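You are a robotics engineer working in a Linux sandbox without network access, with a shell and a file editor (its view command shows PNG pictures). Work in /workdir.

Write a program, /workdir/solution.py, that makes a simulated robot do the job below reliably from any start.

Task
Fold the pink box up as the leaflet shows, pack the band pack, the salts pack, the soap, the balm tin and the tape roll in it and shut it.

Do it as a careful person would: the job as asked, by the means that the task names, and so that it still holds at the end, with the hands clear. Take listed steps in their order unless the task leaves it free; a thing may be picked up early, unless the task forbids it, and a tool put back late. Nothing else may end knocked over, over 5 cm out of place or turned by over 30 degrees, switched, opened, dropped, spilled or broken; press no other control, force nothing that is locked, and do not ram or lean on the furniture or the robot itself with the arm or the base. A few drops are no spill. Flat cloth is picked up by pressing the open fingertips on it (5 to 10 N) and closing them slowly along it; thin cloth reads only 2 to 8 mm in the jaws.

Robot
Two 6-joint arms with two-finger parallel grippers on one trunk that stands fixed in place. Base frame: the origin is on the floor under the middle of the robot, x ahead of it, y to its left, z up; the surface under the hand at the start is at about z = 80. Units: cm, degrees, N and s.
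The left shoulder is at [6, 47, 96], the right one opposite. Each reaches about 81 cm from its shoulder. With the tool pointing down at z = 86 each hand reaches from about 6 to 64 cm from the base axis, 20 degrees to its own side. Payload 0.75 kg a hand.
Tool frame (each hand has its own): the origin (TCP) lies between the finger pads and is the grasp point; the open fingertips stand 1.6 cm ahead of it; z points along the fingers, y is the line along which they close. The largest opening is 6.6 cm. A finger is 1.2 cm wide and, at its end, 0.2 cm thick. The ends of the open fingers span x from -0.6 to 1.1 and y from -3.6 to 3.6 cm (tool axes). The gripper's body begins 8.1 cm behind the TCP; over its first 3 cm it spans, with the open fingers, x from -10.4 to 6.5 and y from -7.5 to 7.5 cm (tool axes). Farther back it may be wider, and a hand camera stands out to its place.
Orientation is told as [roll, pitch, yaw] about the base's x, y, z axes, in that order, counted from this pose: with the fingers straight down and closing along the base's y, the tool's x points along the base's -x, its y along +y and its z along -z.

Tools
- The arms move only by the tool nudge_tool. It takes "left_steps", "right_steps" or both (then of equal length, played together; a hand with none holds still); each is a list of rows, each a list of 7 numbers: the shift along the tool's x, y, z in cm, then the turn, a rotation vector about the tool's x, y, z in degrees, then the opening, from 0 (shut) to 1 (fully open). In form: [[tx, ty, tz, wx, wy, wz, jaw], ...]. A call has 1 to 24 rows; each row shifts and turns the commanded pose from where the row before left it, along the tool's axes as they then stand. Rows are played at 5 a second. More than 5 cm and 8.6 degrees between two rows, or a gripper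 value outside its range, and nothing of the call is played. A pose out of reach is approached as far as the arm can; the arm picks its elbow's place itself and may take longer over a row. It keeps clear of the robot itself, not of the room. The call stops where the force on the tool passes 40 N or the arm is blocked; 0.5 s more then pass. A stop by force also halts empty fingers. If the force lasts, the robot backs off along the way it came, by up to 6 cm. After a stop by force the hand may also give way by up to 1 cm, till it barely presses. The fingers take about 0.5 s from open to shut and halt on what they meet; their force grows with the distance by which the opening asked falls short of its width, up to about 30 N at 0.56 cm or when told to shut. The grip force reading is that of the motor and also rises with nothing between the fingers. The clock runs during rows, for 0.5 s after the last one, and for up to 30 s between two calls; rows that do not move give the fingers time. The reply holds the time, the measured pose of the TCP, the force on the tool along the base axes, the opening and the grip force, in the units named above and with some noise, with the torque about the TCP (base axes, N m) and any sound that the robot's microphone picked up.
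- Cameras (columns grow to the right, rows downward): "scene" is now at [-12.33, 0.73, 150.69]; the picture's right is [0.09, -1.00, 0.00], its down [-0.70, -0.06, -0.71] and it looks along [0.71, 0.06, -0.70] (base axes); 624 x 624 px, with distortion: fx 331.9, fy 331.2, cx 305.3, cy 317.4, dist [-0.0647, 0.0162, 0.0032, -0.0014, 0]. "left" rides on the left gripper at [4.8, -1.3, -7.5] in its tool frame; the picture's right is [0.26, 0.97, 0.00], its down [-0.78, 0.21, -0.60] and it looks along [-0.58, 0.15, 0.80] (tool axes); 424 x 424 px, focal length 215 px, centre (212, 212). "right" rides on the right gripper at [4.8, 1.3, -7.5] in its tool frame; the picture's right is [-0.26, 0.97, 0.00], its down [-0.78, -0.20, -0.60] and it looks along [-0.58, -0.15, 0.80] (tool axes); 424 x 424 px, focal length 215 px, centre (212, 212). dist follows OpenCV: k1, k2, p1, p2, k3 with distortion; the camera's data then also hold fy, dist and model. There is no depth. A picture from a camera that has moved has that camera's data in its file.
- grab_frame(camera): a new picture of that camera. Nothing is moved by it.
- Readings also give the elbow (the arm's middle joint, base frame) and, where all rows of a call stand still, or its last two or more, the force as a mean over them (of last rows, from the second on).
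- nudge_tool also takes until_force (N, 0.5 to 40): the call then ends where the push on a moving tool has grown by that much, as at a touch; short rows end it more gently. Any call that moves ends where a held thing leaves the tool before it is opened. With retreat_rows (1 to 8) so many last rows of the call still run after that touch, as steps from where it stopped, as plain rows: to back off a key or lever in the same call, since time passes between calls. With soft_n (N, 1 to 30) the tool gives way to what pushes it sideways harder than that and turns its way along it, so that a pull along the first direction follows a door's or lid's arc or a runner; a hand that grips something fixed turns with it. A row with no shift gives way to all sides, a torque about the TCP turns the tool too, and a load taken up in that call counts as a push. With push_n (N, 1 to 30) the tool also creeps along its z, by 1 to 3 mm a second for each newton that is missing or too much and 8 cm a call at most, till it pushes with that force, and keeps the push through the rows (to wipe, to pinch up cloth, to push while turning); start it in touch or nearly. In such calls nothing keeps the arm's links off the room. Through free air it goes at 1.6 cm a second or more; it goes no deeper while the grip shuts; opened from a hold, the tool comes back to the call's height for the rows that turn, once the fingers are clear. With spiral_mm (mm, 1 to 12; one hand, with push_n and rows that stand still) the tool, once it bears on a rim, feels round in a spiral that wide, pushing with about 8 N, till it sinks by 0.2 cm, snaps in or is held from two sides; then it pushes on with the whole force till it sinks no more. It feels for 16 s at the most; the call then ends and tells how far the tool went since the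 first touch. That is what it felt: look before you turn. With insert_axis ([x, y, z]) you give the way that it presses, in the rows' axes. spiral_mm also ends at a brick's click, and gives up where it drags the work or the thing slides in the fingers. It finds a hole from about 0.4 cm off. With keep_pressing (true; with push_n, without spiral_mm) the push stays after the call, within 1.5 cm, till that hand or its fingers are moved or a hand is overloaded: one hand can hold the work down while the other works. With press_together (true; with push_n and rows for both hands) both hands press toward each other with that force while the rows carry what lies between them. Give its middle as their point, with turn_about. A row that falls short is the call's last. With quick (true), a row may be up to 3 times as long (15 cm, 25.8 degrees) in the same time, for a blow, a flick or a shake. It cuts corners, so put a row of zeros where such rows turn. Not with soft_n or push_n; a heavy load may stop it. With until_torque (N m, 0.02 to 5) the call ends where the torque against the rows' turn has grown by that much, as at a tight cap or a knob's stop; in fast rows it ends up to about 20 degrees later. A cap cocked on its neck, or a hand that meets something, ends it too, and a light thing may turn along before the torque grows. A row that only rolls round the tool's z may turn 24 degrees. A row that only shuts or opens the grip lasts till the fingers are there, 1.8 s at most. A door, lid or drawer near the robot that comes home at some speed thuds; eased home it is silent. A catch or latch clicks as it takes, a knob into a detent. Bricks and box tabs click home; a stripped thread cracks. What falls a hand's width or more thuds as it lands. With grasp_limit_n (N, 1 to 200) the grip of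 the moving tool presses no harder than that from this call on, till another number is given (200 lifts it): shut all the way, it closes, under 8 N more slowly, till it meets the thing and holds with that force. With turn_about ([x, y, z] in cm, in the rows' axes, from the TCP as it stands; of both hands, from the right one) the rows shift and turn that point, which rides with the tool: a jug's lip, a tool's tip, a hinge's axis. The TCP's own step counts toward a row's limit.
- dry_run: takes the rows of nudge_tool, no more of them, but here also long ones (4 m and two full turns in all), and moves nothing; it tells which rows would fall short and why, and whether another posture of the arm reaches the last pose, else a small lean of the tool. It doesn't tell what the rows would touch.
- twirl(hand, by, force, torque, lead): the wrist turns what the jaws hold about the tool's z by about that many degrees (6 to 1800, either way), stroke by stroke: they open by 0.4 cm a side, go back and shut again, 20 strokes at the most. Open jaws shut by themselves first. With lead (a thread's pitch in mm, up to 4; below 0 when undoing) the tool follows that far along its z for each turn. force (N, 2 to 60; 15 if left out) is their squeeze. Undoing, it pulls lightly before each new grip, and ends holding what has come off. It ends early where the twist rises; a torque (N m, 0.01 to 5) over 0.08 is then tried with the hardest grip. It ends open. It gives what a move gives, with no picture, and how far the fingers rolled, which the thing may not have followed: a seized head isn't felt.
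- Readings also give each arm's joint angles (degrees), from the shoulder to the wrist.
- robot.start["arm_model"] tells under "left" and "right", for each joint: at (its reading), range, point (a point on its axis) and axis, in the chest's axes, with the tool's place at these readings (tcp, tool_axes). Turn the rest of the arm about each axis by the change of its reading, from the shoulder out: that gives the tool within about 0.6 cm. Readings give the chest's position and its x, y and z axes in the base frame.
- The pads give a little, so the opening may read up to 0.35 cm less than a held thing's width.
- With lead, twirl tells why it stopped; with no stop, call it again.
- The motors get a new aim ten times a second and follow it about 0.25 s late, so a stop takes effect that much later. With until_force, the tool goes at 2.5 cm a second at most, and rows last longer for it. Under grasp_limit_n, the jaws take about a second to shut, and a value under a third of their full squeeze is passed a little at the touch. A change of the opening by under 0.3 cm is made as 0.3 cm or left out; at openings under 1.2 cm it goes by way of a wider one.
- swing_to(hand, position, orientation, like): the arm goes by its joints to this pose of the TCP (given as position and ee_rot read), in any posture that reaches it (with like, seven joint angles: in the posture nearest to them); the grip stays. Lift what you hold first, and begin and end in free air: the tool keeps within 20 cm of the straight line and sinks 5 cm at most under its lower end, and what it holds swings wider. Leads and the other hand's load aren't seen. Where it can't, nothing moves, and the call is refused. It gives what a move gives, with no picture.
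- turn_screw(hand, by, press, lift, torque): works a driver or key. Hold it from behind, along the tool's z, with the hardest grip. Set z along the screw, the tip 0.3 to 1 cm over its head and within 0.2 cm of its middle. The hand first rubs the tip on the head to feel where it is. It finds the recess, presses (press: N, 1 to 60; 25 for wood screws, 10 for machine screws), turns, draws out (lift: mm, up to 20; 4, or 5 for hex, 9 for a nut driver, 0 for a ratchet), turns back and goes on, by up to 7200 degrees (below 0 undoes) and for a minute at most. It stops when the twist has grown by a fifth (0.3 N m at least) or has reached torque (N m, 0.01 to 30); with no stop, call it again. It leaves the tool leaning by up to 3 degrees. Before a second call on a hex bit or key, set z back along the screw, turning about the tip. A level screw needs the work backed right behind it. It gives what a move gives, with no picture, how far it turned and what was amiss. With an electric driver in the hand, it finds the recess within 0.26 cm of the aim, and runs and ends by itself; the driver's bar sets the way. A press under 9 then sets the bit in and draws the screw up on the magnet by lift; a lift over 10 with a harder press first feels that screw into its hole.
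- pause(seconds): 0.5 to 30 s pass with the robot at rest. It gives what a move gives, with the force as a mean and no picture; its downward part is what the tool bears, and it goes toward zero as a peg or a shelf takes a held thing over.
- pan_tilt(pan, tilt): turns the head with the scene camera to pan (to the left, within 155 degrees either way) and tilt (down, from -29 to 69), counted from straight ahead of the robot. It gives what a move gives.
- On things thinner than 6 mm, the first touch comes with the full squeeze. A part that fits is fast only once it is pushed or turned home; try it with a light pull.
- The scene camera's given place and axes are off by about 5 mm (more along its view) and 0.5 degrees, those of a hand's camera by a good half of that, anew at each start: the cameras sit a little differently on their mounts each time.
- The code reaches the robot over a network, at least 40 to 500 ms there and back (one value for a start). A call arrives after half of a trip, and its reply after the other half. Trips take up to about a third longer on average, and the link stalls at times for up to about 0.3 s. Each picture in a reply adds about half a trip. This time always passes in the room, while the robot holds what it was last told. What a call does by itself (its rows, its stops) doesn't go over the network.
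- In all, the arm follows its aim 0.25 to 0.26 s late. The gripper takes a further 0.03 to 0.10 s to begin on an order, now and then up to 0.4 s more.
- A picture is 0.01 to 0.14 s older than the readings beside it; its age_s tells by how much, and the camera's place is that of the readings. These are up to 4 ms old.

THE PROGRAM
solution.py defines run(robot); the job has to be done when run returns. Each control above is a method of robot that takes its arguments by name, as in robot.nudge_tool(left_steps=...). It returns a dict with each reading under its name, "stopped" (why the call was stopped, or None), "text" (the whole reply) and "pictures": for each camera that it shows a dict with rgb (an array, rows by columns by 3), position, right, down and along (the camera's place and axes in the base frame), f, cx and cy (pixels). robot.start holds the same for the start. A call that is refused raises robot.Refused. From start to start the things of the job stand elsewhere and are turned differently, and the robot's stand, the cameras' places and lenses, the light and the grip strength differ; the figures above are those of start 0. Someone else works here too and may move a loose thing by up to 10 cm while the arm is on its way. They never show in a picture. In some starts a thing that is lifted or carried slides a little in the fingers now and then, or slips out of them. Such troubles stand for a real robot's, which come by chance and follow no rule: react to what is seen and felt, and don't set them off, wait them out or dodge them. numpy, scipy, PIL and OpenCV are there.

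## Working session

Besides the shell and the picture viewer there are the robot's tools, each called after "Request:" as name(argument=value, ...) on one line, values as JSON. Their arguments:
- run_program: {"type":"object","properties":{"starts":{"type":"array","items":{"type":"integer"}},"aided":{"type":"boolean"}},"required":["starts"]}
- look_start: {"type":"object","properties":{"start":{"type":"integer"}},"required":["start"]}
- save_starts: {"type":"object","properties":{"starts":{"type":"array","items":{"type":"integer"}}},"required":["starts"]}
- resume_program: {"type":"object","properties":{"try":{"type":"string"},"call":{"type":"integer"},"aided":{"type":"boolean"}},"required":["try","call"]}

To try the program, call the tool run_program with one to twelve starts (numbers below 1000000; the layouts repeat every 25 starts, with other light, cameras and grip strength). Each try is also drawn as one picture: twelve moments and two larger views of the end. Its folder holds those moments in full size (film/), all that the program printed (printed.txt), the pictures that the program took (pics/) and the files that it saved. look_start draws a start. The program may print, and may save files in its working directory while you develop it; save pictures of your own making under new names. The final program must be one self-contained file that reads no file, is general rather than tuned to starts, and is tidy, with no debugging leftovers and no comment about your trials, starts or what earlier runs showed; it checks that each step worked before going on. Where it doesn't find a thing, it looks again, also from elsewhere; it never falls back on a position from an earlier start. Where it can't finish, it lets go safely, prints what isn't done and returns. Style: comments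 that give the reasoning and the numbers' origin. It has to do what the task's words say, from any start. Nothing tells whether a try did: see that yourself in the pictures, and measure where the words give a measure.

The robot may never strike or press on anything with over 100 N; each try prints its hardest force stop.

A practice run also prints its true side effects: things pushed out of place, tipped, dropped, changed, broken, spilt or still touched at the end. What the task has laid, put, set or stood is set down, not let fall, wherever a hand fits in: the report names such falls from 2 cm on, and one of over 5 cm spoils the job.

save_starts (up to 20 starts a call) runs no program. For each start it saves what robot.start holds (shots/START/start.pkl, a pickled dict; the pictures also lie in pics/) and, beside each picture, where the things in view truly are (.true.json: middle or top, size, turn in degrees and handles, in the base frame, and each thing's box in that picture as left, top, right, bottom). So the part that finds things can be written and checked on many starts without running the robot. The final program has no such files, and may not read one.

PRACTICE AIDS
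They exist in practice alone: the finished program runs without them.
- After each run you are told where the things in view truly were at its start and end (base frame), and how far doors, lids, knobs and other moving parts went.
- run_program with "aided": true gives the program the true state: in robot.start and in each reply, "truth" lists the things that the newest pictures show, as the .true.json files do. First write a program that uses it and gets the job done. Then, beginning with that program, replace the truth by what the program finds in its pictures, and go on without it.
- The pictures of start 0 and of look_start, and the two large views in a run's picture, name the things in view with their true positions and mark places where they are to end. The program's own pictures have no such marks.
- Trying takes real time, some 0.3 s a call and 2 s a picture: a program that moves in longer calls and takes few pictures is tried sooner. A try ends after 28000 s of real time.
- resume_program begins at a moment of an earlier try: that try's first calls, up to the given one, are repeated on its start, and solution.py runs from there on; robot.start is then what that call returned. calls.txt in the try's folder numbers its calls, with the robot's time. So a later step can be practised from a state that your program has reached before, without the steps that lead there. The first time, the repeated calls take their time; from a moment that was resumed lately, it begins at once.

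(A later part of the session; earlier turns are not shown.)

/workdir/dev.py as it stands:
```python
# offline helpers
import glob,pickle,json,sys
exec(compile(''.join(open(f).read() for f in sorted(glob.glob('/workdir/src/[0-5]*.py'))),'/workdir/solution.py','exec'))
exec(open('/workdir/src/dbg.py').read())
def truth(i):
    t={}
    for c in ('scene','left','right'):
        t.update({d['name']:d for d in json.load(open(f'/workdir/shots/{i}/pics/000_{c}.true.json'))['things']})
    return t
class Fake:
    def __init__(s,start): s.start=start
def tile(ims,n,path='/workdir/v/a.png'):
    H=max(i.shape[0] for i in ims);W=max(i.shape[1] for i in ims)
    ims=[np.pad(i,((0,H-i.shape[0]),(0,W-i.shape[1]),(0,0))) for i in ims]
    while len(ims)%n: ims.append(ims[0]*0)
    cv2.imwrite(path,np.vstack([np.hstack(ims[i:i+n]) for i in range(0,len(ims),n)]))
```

View /workdir/runs/056_start16/film.png

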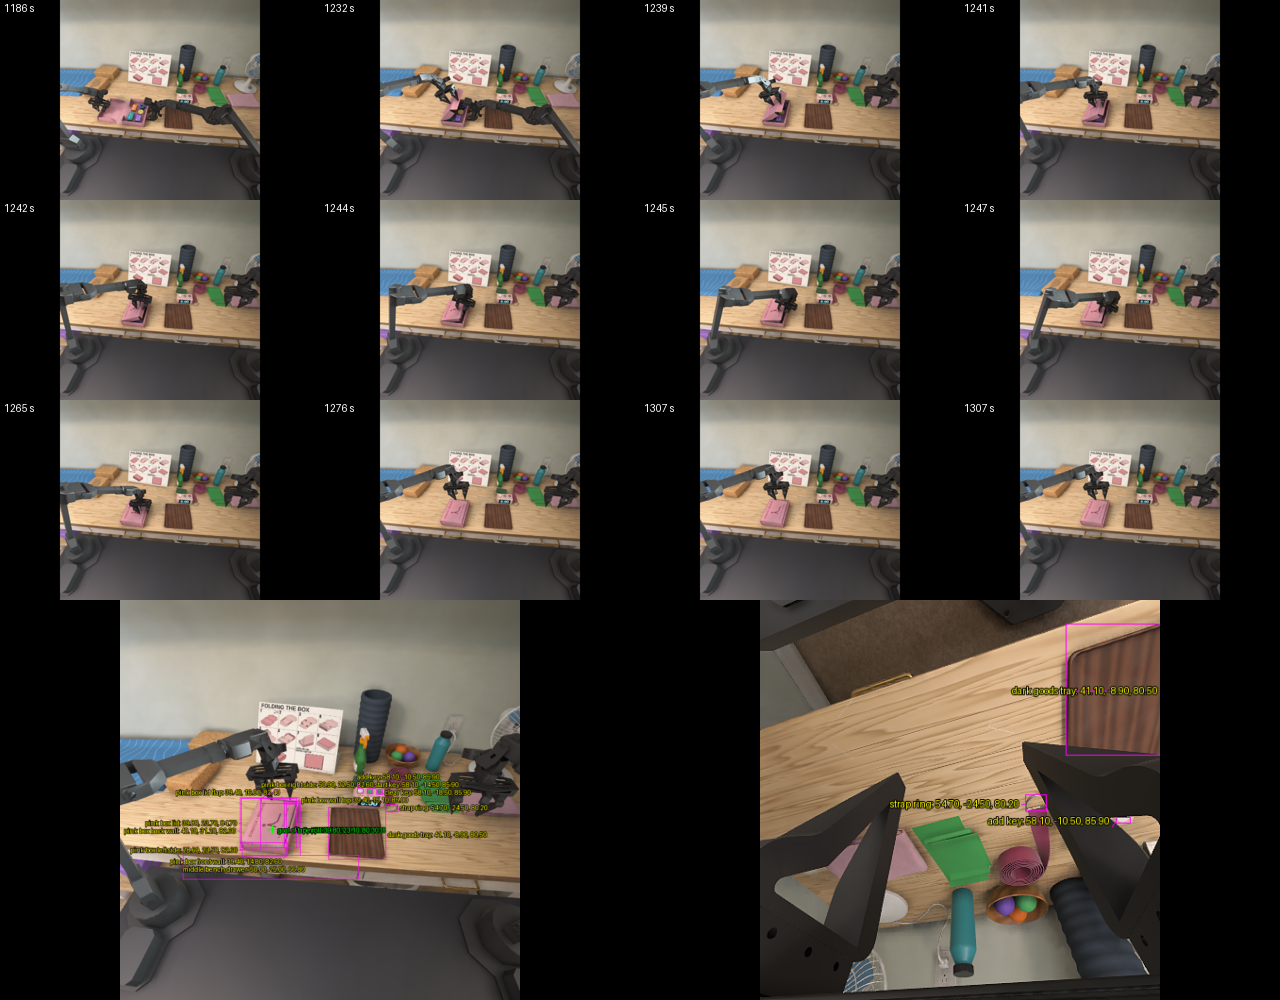

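```bash
cd /workdir && cp src/x13.py src/x13_lid_ok.py
for r in 034 035 038 042; do echo "## $r"; grep -v '^          *$' runs/${r}_start16/printed.txt | cut -c1-200 | tail -32; done; cat src/x8.py | head -40; cat lay.py
```

```text
## 034
-1 [np.float64(14.948383656308096), np.float64(15.640951106458353)]
look 262 q0.81 62 tw [-1.9  0.8  4.8] box [39.6 23.2] 2.1 ([39.6, 23.2], 2.0) front=42
look 267 q0.91 43 tw [-1.5 -1.2  2.3] box [39.7 23.4] 1.8 ([39.7, 23.3], 2.0) front=42
   ready err [ 0.2 -0.  -0.2] w2.8/2.8 gf 0.1 F [ 7 12 -4] [39.7, 23.3] 
   vee err [0.4 0.4 1.1] w2.8/2.8 gf 0.4 F [ -9 -19  14] [39.7, 23.3] frontE-=112 top=109 front=56 frontE+=112
   wall up err [ 0.6  0.  -0.4] w2.8/2.8 gf 0.6 F [ -8 -17   3] [39.8, 23.6] frontE-=90 top=95 front=88
snap ([39.8, 23.6, 80.1], 0.0, 0) frontE-=90 backE+=73 side+=90 top=95 front=88 inner=2 side-=90 frontE+=90
   half over err [ 0.4 -0.1 -0.1] w2.9/2.8 gf 3.5 F [ 0 -4 12] [39.8, 23.6] frontE-=90 top=98 front=89 inner=9 frontE+=90
   half over err [0.4 0.1 0.5] w2.9/2.8 gf 3.3 F [ 2  1 15] [39.8, 23.6] frontE-=90 top=98 front=90 inner=11 frontE+=90
snap ([39.8, 23.6, 80.1], 0.0, 0) frontE-=90 backE+=73 side+=90 top=98 front=90 side-=90 inner=11 frontE+=90
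== saved half call 277 t 505.5
   unpinned err [-0.  -0.1 -0.1] w3.0/3.0 gf 0.0 F [ 0 -1 -5] [39.8, 23.6] frontE-=90 top=99 front=90 inner=12 frontE+=90
snap ([39.8, 23.6, 80.1], 0.0, 0) frontE-=90 top=99 front=90 side-=91 inner=12 side+=91 backE+=73 backE-=74
   straddled err [-0.   0.2 -0.4] w6.2/6.1 gf 0.1 F [ 1 -2  4] [39.8, 23.6] frontE-=90 top=99 front=90 inner=12
   240 err [ 0.1 -0.  -0.1] w4.9/2.8 gf 8.1 F [-6  6  4] [40.2, 23.2] frontE-=90 top=99 front=90 inner=23
   270 err [-0.  -0.1  0.1] w4.1/1.0 gf 10.0 F [-2  3  4] [40.0, 22.3] inner=38 front=90 top=99 frontE-=90
   squeezed err [-0.2  0.  -0.1] w1.7/1.0 gf 23.5 F [ 8 -6 -3] [39.8, 23.4] inner=93 front=89 frontE-=90
look 296 q0.79 45 tw [-1.8  0.4  3.6] box [39.8 23.6] 0.1 ([39.8, 23.6], 0.0) front=89 top=72 inner=101
snap ([39.8, 23.6, 80.2], 0.0, 0) top=72 side+=91 inner=101 front=89 backE+=73 side-=91 backE-=74
== saved roll call 297 t 545.8
## 035
left_ft_torque: [-0.2, -0.22, -0.03]
left_grip_width: 0.81
left_finger_force: 30.1
left_joint angles: [38.5, 40.5, 0.0, 73.7, -1.9, 66.4, 35.5]
left_elbow: [24.8, 32.11, 114.9]
right_position: [30.04, -34.81, 106.47]
right_ee_rot: [1.7, 1.6, -2.2]
right_force: [8.3, 4.0, 2.7]
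right_mean force: [7.44, 4.5, 2.43]
right_ft_torque: [0.14, -0.19, 0.02]
right_grip_width: 6.41
right_finger_force: 0.3
right_joint angles: [25.2, -16.5, 0.0, 106.5, 2.3, 90.7, 27.3]
right_elbow: [3.51, -48.2, 126.49]
left joints allow a turn about the tool's z of: [210.0, -140.0]
chest position: [-0.01, -0.01, 95.99]
chest axes: [[1.0, 0.0, 0.0001], [0.0, 1.0, 0.0], [-0.0001, 0.0, 1.0]]
head pan, tilt: [5.7, 45.9]
stops so far: 1, the hardest at 50 N
   SOUND 303 heard: click, click
free w 4.03 gf 0 {'front': 89.5, 'top': 83.5, 'inner': 95.6}
squeeze w 0.84 gf 30 {'front': 89.5, 'top': 85.1, 'inner': 95.5}
free w 4.03 gf 0 {'front': 89.4, 'top': 85.5, 'inner': 93.6}
squeeze w 0.84 gf 30 {'front': 89.5, 'top': 86.6, 'inner': 94.0}
tilt w 0.84 gf 30 {'front': 89.5, 'top': 86.6, 'inner': 94.0}
free w 4.03 gf 0 {'front': 89.4, 'top': 87.0, 'inner': 92.2}
squeeze w 0.87 gf 29 {'front': 89.5, 'top': 87.8, 'inner': 92.7}
free w 3.95 gf 0 {'front': 89.4, 'top': 88.2, 'inner': 90.9}
top pressed w 0.00 gf 22 {'front': 89.5, 'top': 95.0, 'inner': 84.1}
free w 0.00 gf 23 {'front': 89.5, 'top': 95.0, 'inner': 84.1}
snap ([40.3, 23.7, 80.2], 0.0, 0) top=95 front=90 inner=84 side+=91 backE+=73 side-=91 backE-=74
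== saved clicked call 327 t 593.3
## 038
look 374 q0.92 73 tw [-2.9 -0.6  4.1] box [42.5 26.4] 1.1 ([42.5, 26.4], 1.0) flap=1
   pinch tilt -1.8 slid 0.01 spare -0.01 amiss 0.0 err [-0.2 -0.3 -0.2] w6.0/6.6 gf 12.0 F [ 2  2 31] [42.5, 26.4] 
   stroke 1>78 press 18 pinch 12.0 err [ 0.1 -0.7 -1.2] w1.1/4.6 gf 0.0 F [-5  1  6] [42.3, 27.2] 
look 384 q0.89 74 tw [-2.7 -0.4  3.8] box [42.6 26.4] 0.0 ([42.6, 26.4], 0.0) flap=3
   pinch tilt -1.3 slid 0.04 spare -0.09 amiss 0.0 err [-0.3 -0.3 -0.1] w6.0/6.6 gf 11.2 F [-2 -2 31] [42.6, 26.4] 
   stroke 3>80 press 18 pinch 12.0 err [ 0.6 -0.1  0.3] w4.6/4.5 gf 7.6 F [-8  3 27] [42.6, 26.4] flap=76
look 393 q0.95 75 tw [-2.7 -0.7  3.9] box [42.8 26.2] 0.1 ([42.8, 26.2], 0.0) flap=35
   pinch tilt 1.0 slid 0.05 spare -0.12 amiss 0.0 err [-0.3 -0.4 -0.1] w6.0/6.6 gf 8.6 F [-5 -1 26] [42.8, 26.2] 
   stroke 35>154 press 14 pinch 11.0 err [ 0.4 -0.4  0.1] w0.9/1.0 gf 2.4 F [-6  3 23] [42.8, 26.2] flap=160
look 402 q0.92 59 tw [-2.8 -0.5  4.1] box [42.4 26.4] -0.1 ([42.4, 26.4], 0.0) flap=96
   stroke 96>172 press 14 pinch 11.0 err [ 0.4 -0.4  0.2] w0.1/0.4 gf 0.1 F [-6  3 28] [42.4, 26.6] 
look 410 q0.76 63 tw [-2.7 -1.   3.7] box [42.5 27.9] -0.8 ([42.5, 27.9], -1.0) flap=78
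   STOP 413 stopped in row 16 (left hand): the force on the tool passed its limit at 40 N (the readings are from after the
   stroke 78>172 press 14 pinch 11.0 err [0. 0. 0.] w0.5/0.4 gf 16.0 F [-1  0  3] [42.5, 28.0] flap=172
look 416 q0.86 55 tw [-2.8 -0.7  4.2] box [42.4 28.3] -0.2 ([42.4, 28.3], 0.0) flap=100
snap ([42.4, 28.3, 80.2], 0.0, 0) flap=100 wing+=97 backE+=73 backE-=74 side+=90 side-=91
== saved flap call 417 t 810.9
look 419 q0.79 42 tw [-2.6 -0.   4.8] box [42.5 28.3] -0.1 ([42.4, 28.3], 0.0) side-=91
look 427 q0.65 30 tw [-2.5  0.1  4.9] box [44.9 24.2] 1.0 ([44.9, 24.2], 1.0) side-=91
look 430 q0.89 31 tw [-3.3 -0.6  4.8] box [44.8 24.3] 1.1 ([44.9, 24.2], 1.0) wing-=1
   pinch tilt -1.9 slid 0.18 spare -0.46 amiss 0.0 err [-0.1  0.2 -0.1] w5.6/6.6 gf 11.1 F [ 1 -3 18] [44.9, 24.3] 
   stroke 1>78 press 18 pinch 12.0 err [0.  0.5 0. ] w4.5/4.2 gf 10.7 F [-17   6  31] [44.9, 24.3] wing-=73
look 439 q0.72 23 tw [-3.4 -0.6  4.9] box [45.1 24.1] 1.9 ([45.1, 24.1], 2.0) wing-=34
   pinch tilt 1.0 slid 0.16 spare -0.56 amiss 0.0 err [ 0.  -0.1 -0.1] w5.5/6.6 gf 8.4 F [-1  0 16] [45.1, 24.1] 
   stroke 34>153 press 14 pinch 11.0 err [ 0.1  0.1 -0.2] w0.8/1.0 gf 1.9 F [-11  -3  25] [45.1, 24.1] wing-=155
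look 447 q0.92 22 tw [-3.3 -0.4  4.4] box [45.5 24.2] 3.0 ([45.5, 24.2], 3.0) wing-=92
   stroke 92>172 press 14 pinch 11.0 err [-0.2  0.3 -0. ] w0.5/0.5 gf 5.6 F [-16   3  27] [45.6, 24.2] wing-=172
look 454 q0.82 23 tw [-3.2 -0.6  4.8] box [46.1 24.2] 3.1 ([46.1, 24.2], 3.0) wing-=103
snap ([46.1, 24.2, 80.2], 3.0, 0) wing-=103 flap=100 backE-=74 wing+=96 side-=91 backE+=73 side+=90
== saved wings call 455 t 912.2
## 042
look 457 q0.79 120 tw [-2.4  0.1  4. ] box [46.2 24.2] 3.1 ([46.1, 24.2], 3.0) back ear-=74 side-=91
   ear err [-0.2  0.1  0.1] w2.5/2.7 gf 0.0 F [-12  10  20] [46.1, 24.0] backE-=162
look 465 q0.85 119 tw [-2.4  0.2  4.3] box [46.1 24. ] 3.9 ([46.1, 24.0], 4.0) back ear-=93 side-=91
look 467 q0.77 44 tw [-2.2  0.1  4.7] box [46.1 24. ] 4.0 ([46.1, 24.0], 4.0) side-=91
look 475 q0.83 45 tw [-1.9  0.2  4.6] box [39.9 22.4] 1.1 ([39.9, 22.4], 1.0) side-=91
look 477 q0.85 50 tw [-2.6 -0.1  4.3] box [39.9 22.4] 1.1 ([39.9, 22.4], 1.0) back ear+=73 side+=90
   ear err [ 0.  -0.3 -0.1] w2.7/2.7 gf 0.0 F [ 8  0 29] [40.0, 22.4] backE+=166
look 485 q0.81 47 tw [-2.2  0.1  4. ] box [40.  22.4] -0.9 ([40.0, 22.4], -1.0) back ear+=97 side+=90
== saved ears2 call 485 t 964.0
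Traceback (most recent call last):
  File "solution.py", line 1205, in run
    try: script(J)
         ~~~~~~^^^
  File "solution.py", line 1222, in script
    R.travel(notch(8, 2.6, gap=OPEN), TABLE + 8)
    ~~~~~~~~^^^^^^^^^^^^^^^^^^^^^^^^^^^^^^^^^^^^
  File "solution.py", line 254, in travel
    raise Trouble("a pose is out of the %s arm's reach" % self.name)
<run_path>.Trouble: a pose is out of the right arm's reach

def attempt(J, name, grasp, tilt, press, p1, p2, pause=0):
    arm = J.left
    length = PANELS[name].length
    tb = true_box(arm.reply)
    if tb: J.box.p, J.box.R = vec(*tb[0][:2], TABLE), turn(Z, tb[1])
    s = J.across(name, *grasp); o0 = s.origin.copy()
    inset = min(1.5, OPEN - 0.45 - length)
    def rep(text):
        now = arm.pose(); sg = np.sign(now.R[:, 1] @ s.out)
        rt = math.degrees(math.asin(now.R[2, 1] * sg)); tb = true_box(arm.reply)
        sh = (vec(*tb[0][:2], TABLE) - J.box.p) @ s.out if tb else 0
        i, o = (now.tip + k * sg * now.gap / 2 * now.R[:, 1] - o0 for k in (-1, 1))
        th = true_angles(arm.reply).get(name, np.nan)
        print('  %-8s rt %.1f th %.1f w %.2f | in u %.2f v %.2f | out r %.2f a %.1f | box %.1f gf %.0f' % (text, rt, th, now.gap, i @ s.out - sh, i[2], np.hypot(o @ s.out - sh, o[2] - .15), math.degrees(math.atan2(o[2] - .15, o @ s.out - sh)), sh, arm.reply['left_finger_force']), np.round(arm.reply['left_force']).astype(int))
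        return th
    print(name, tilt, press, p1, p2)
    arm.move(s.pose(-inset, 1.1, tilt, OPEN)); arm.settle(0.12, 2); rep('hover')
    arm.move(*ramp(arm.goal, s.bearing(inset, tilt, OPEN, press), 3)); rep('press')
    arm.move(arm.goal.but(squeeze=OPEN), rest=4, grasp_limit_n=p1); rep('pinch')
    now = arm.pose()
    s.origin += s.out * ((now.tip - s.origin) @ s.out - now.gap / 2 + inset)
    arm.goal = s.bearing(inset, tilt, now.gap, press, OPEN)
    for t in (1, 4, 8, 12, 16, 21):
        arm.move(*ramp(arm.goal, s.bearing(inset, t, now.gap, press + 3, OPEN), 1), grasp_limit_n=p2); th = rep('t%d' % t)
        if t == 4 and pause: arm.wait(pause); rep('pause')
        if arm.width < now.gap - 1: break
    w = arm.width
    lifted = arm.goal.but(0.8 * Z, gap=arm.width, press=0.0, squeeze=0.0)
    arm.move(*ramp(arm.goal.but(gap=arm.width, squeeze=0.0), lifted, 2), lifted.but(.5 * Z, gap=min(OPEN, w + 1)), s.pose(-inset, 3, 0, OPEN))
def script(J):
    J.begin()
    for name in ('side-', 'side+'):
        grasp = J.grasp_for(name, range(-3, 30, 10)); print(name, grasp)
        for v in [(-2.1, 12, 9, 9, 4), (-2.1, 16, 6, 6, 0)]:
            J.left.travel(J.across(name, *grasp).pose(-2, 7.5, 0, OPEN), TABLE + 7); J.look(J.left, [name])
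            attempt(J, name, grasp, *v)
exec(open('dev.py').read())
names={}
for i in range(25):
    for k,v in truth(i).items():
        if not k.startswith('pink box'): names.setdefault(k,[]).append(i)
print({k:len(v) for k,v in names.items()})
ims=[]
for i in range(25):
    st=pickle.load(open(f'shots/{i}/start.pkl','rb')); v=View(st['pictures']['scene'])
    k=2.6; xs,ys=np.arange(95,10,-1/k),np.arange(95,-45,-1/k)
    im,seen=v.from_above(v.rgb,xs,ys,80); im=np.ascontiguousarray((im*seen[...,None]).transpose(1,0,2)[...,::-1])
    b=truth(i)['pink box']; B=Box(44,max(26,b['centre'][1]),0)
    for P in PANELS.values():
        c=np.array([B.at(*q)[:2] for q in P.outline]); cv2.polylines(im,[np.c_[(95-c[:,1])*k,(95-c[:,0])*k].astype(np.int32)],True,(0,255,0),1)
    cv2.putText(im,str(i),(3,14),0,.5,(0,255,255),2); ims.append(im)
tile(ims,5)
```

```bash
cd /workdir && cat > t2.py <<'EOF'
exec(open('dev.py').read())
for i in range(25):
    t=truth(i); b=t['pink box']; tr=[v for k,v in t.items() if 'tray' in k][0]
    dr=[v for k,v in t.items() if 'drawer' in k]
    e=[round(d['centre'][0]-d['size'][1]/2,0) for d in dr][:1]
    print(i,b['centre'][:2],b['yaw'],'tray',tr['centre'][:2],tr['yaw'],'dr',[(d['centre'][0],d.get('yaw')) for d in dr][:1],[ (n[:4],*np.round(t[n]['centre'][:2]).astype(int).tolist()) for n in ('band pack','salts pack','soap','balm tin','tape roll') if n in t])
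EOF
python3 t2.py | tr -d "'"
```

```text
0 [44.4, 25.4] -34.0 tray [35.4, -9.0] -87.0 dr [] [(band, 43, -4), (salt, 35, -4), (soap, 28, -5), (balm, 40, -14), (tape, 31, -14)]
1 [46.9, 27.0] 32.0 tray [36.0, -4.0] -90.0 dr [] [(band, 44, 1), (salt, 36, 1), (soap, 29, 1), (balm, 40, -9), (tape, 32, -9)]
2 [44.6, 24.4] 1.0 tray [46.0, -9.0] -90.0 dr [] [(band, 54, -4), (salt, 46, -4), (soap, 39, -4), (balm, 50, -14), (tape, 42, -14)]
3 [44.5, 36.3] -7.0 tray [41.0, 1.0] -90.0 dr [] [(band, 48, 6), (salt, 41, 6), (soap, 34, 6), (balm, 45, -4), (tape, 36, -4)]
4 [51.1, 28.3] -13.0 tray [45.4, -3.4] -90.0 dr [] [(band, 53, 1), (salt, 46, 1), (soap, 38, 1), (balm, 49, -9), (tape, 41, -9)]
5 [41.3, 26.7] 3.0 tray [36.0, -9.0] -90.0 dr [] [(band, 44, -4), (salt, 36, -4), (soap, 29, -4), (balm, 40, -14), (tape, 32, -14)]
6 [40.3, 20.1] -32.0 tray [33.5, -19.9] -9.0 dr [] [(band, 30, -12), (salt, 29, -19), (soap, 28, -26), (balm, 39, -17), (tape, 38, -25)]
7 [56.6, 33.2] 8.0 tray [46.0, 1.0] -90.0 dr [] [(band, 54, 6), (salt, 46, 6), (soap, 39, 6), (balm, 50, -4), (tape, 42, -4)]
8 [45.3, 22.3] 6.0 tray [35.3, -11.1] 176.0 dr [] [(band, 39, -19), (salt, 40, -12), (soap, 40, -4), (balm, 30, -15), (tape, 30, -6)]
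9 [45.3, 28.3] 7.0 tray [34.1, -5.6] -1.0 dr [] [(band, 30, 2), (salt, 29, -5), (soap, 29, -13), (balm, 39, -2), (tape, 39, -10)]
10 [48.8, 10.9] -8.0 tray [39.6, -20.9] -90.0 dr [] [(band, 47, -16), (salt, 40, -16), (soap, 32, -16), (balm, 44, -26), (tape, 35, -26)]
11 [42.4, 19.7] 20.0 tray [36.0, -14.0] -90.0 dr [] [(band, 44, -9), (salt, 36, -9), (soap, 29, -9), (balm, 40, -19), (tape, 32, -19)]
12 [37.5, 15.6] -12.0 tray [35.8, -19.6] -91.0 dr [] [(band, 43, -15), (salt, 36, -15), (soap, 29, -15), (balm, 40, -25), (tape, 31, -25)]
13 [41.4, 32.0] 8.0 tray [41.0, -4.0] -90.0 dr [] [(band, 48, 1), (salt, 41, 1), (soap, 34, 1), (balm, 45, -9), (tape, 36, -9)]
14 [48.3, 23.1] -30.0 tray [44.7, -10.3] -90.0 dr [] [(band, 52, -6), (salt, 45, -6), (soap, 38, -6), (balm, 49, -16), (tape, 40, -15)]
15 [45.1, 36.5] -1.0 tray [44.8, 1.2] -88.0 dr [] [(band, 52, 6), (salt, 45, 6), (soap, 38, 6), (balm, 49, -4), (tape, 40, -4)]
16 [49.6, 24.3] -3.0 tray [41.0, -9.0] -90.0 dr [] [(band, 48, -4), (salt, 41, -4), (soap, 34, -4), (balm, 45, -14), (tape, 36, -14)]
17 [43.5, 21.1] 21.0 tray [40.3, -13.5] -92.0 dr [] [(band, 48, -9), (salt, 41, -9), (soap, 33, -8), (balm, 44, -19), (tape, 36, -18)]
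18 [45.0, 18.4] 6.0 tray [39.7, -19.7] 7.0 dr [] [(band, 34, -13), (salt, 35, -20), (soap, 36, -27), (balm, 44, -15), (tape, 45, -24)]
19 [45.1, 25.2] 14.0 tray [36.0, -9.0] -90.0 dr [] [(band, 44, -4), (salt, 36, -4), (soap, 29, -4), (balm, 40, -14), (tape, 32, -14)]Traceback (most recent call last):
  File "/workdir/t2.py", line 3, in <module>
    t=truth(i); b=t['pink box']; tr=[v for k,v in t.items() if 'tray' in k][0]
                                    ~~~~~~~~~~~~~~~~~~~~~~~~~~~~~~~~~~~~~~~^^^
IndexError: list index out of range
```

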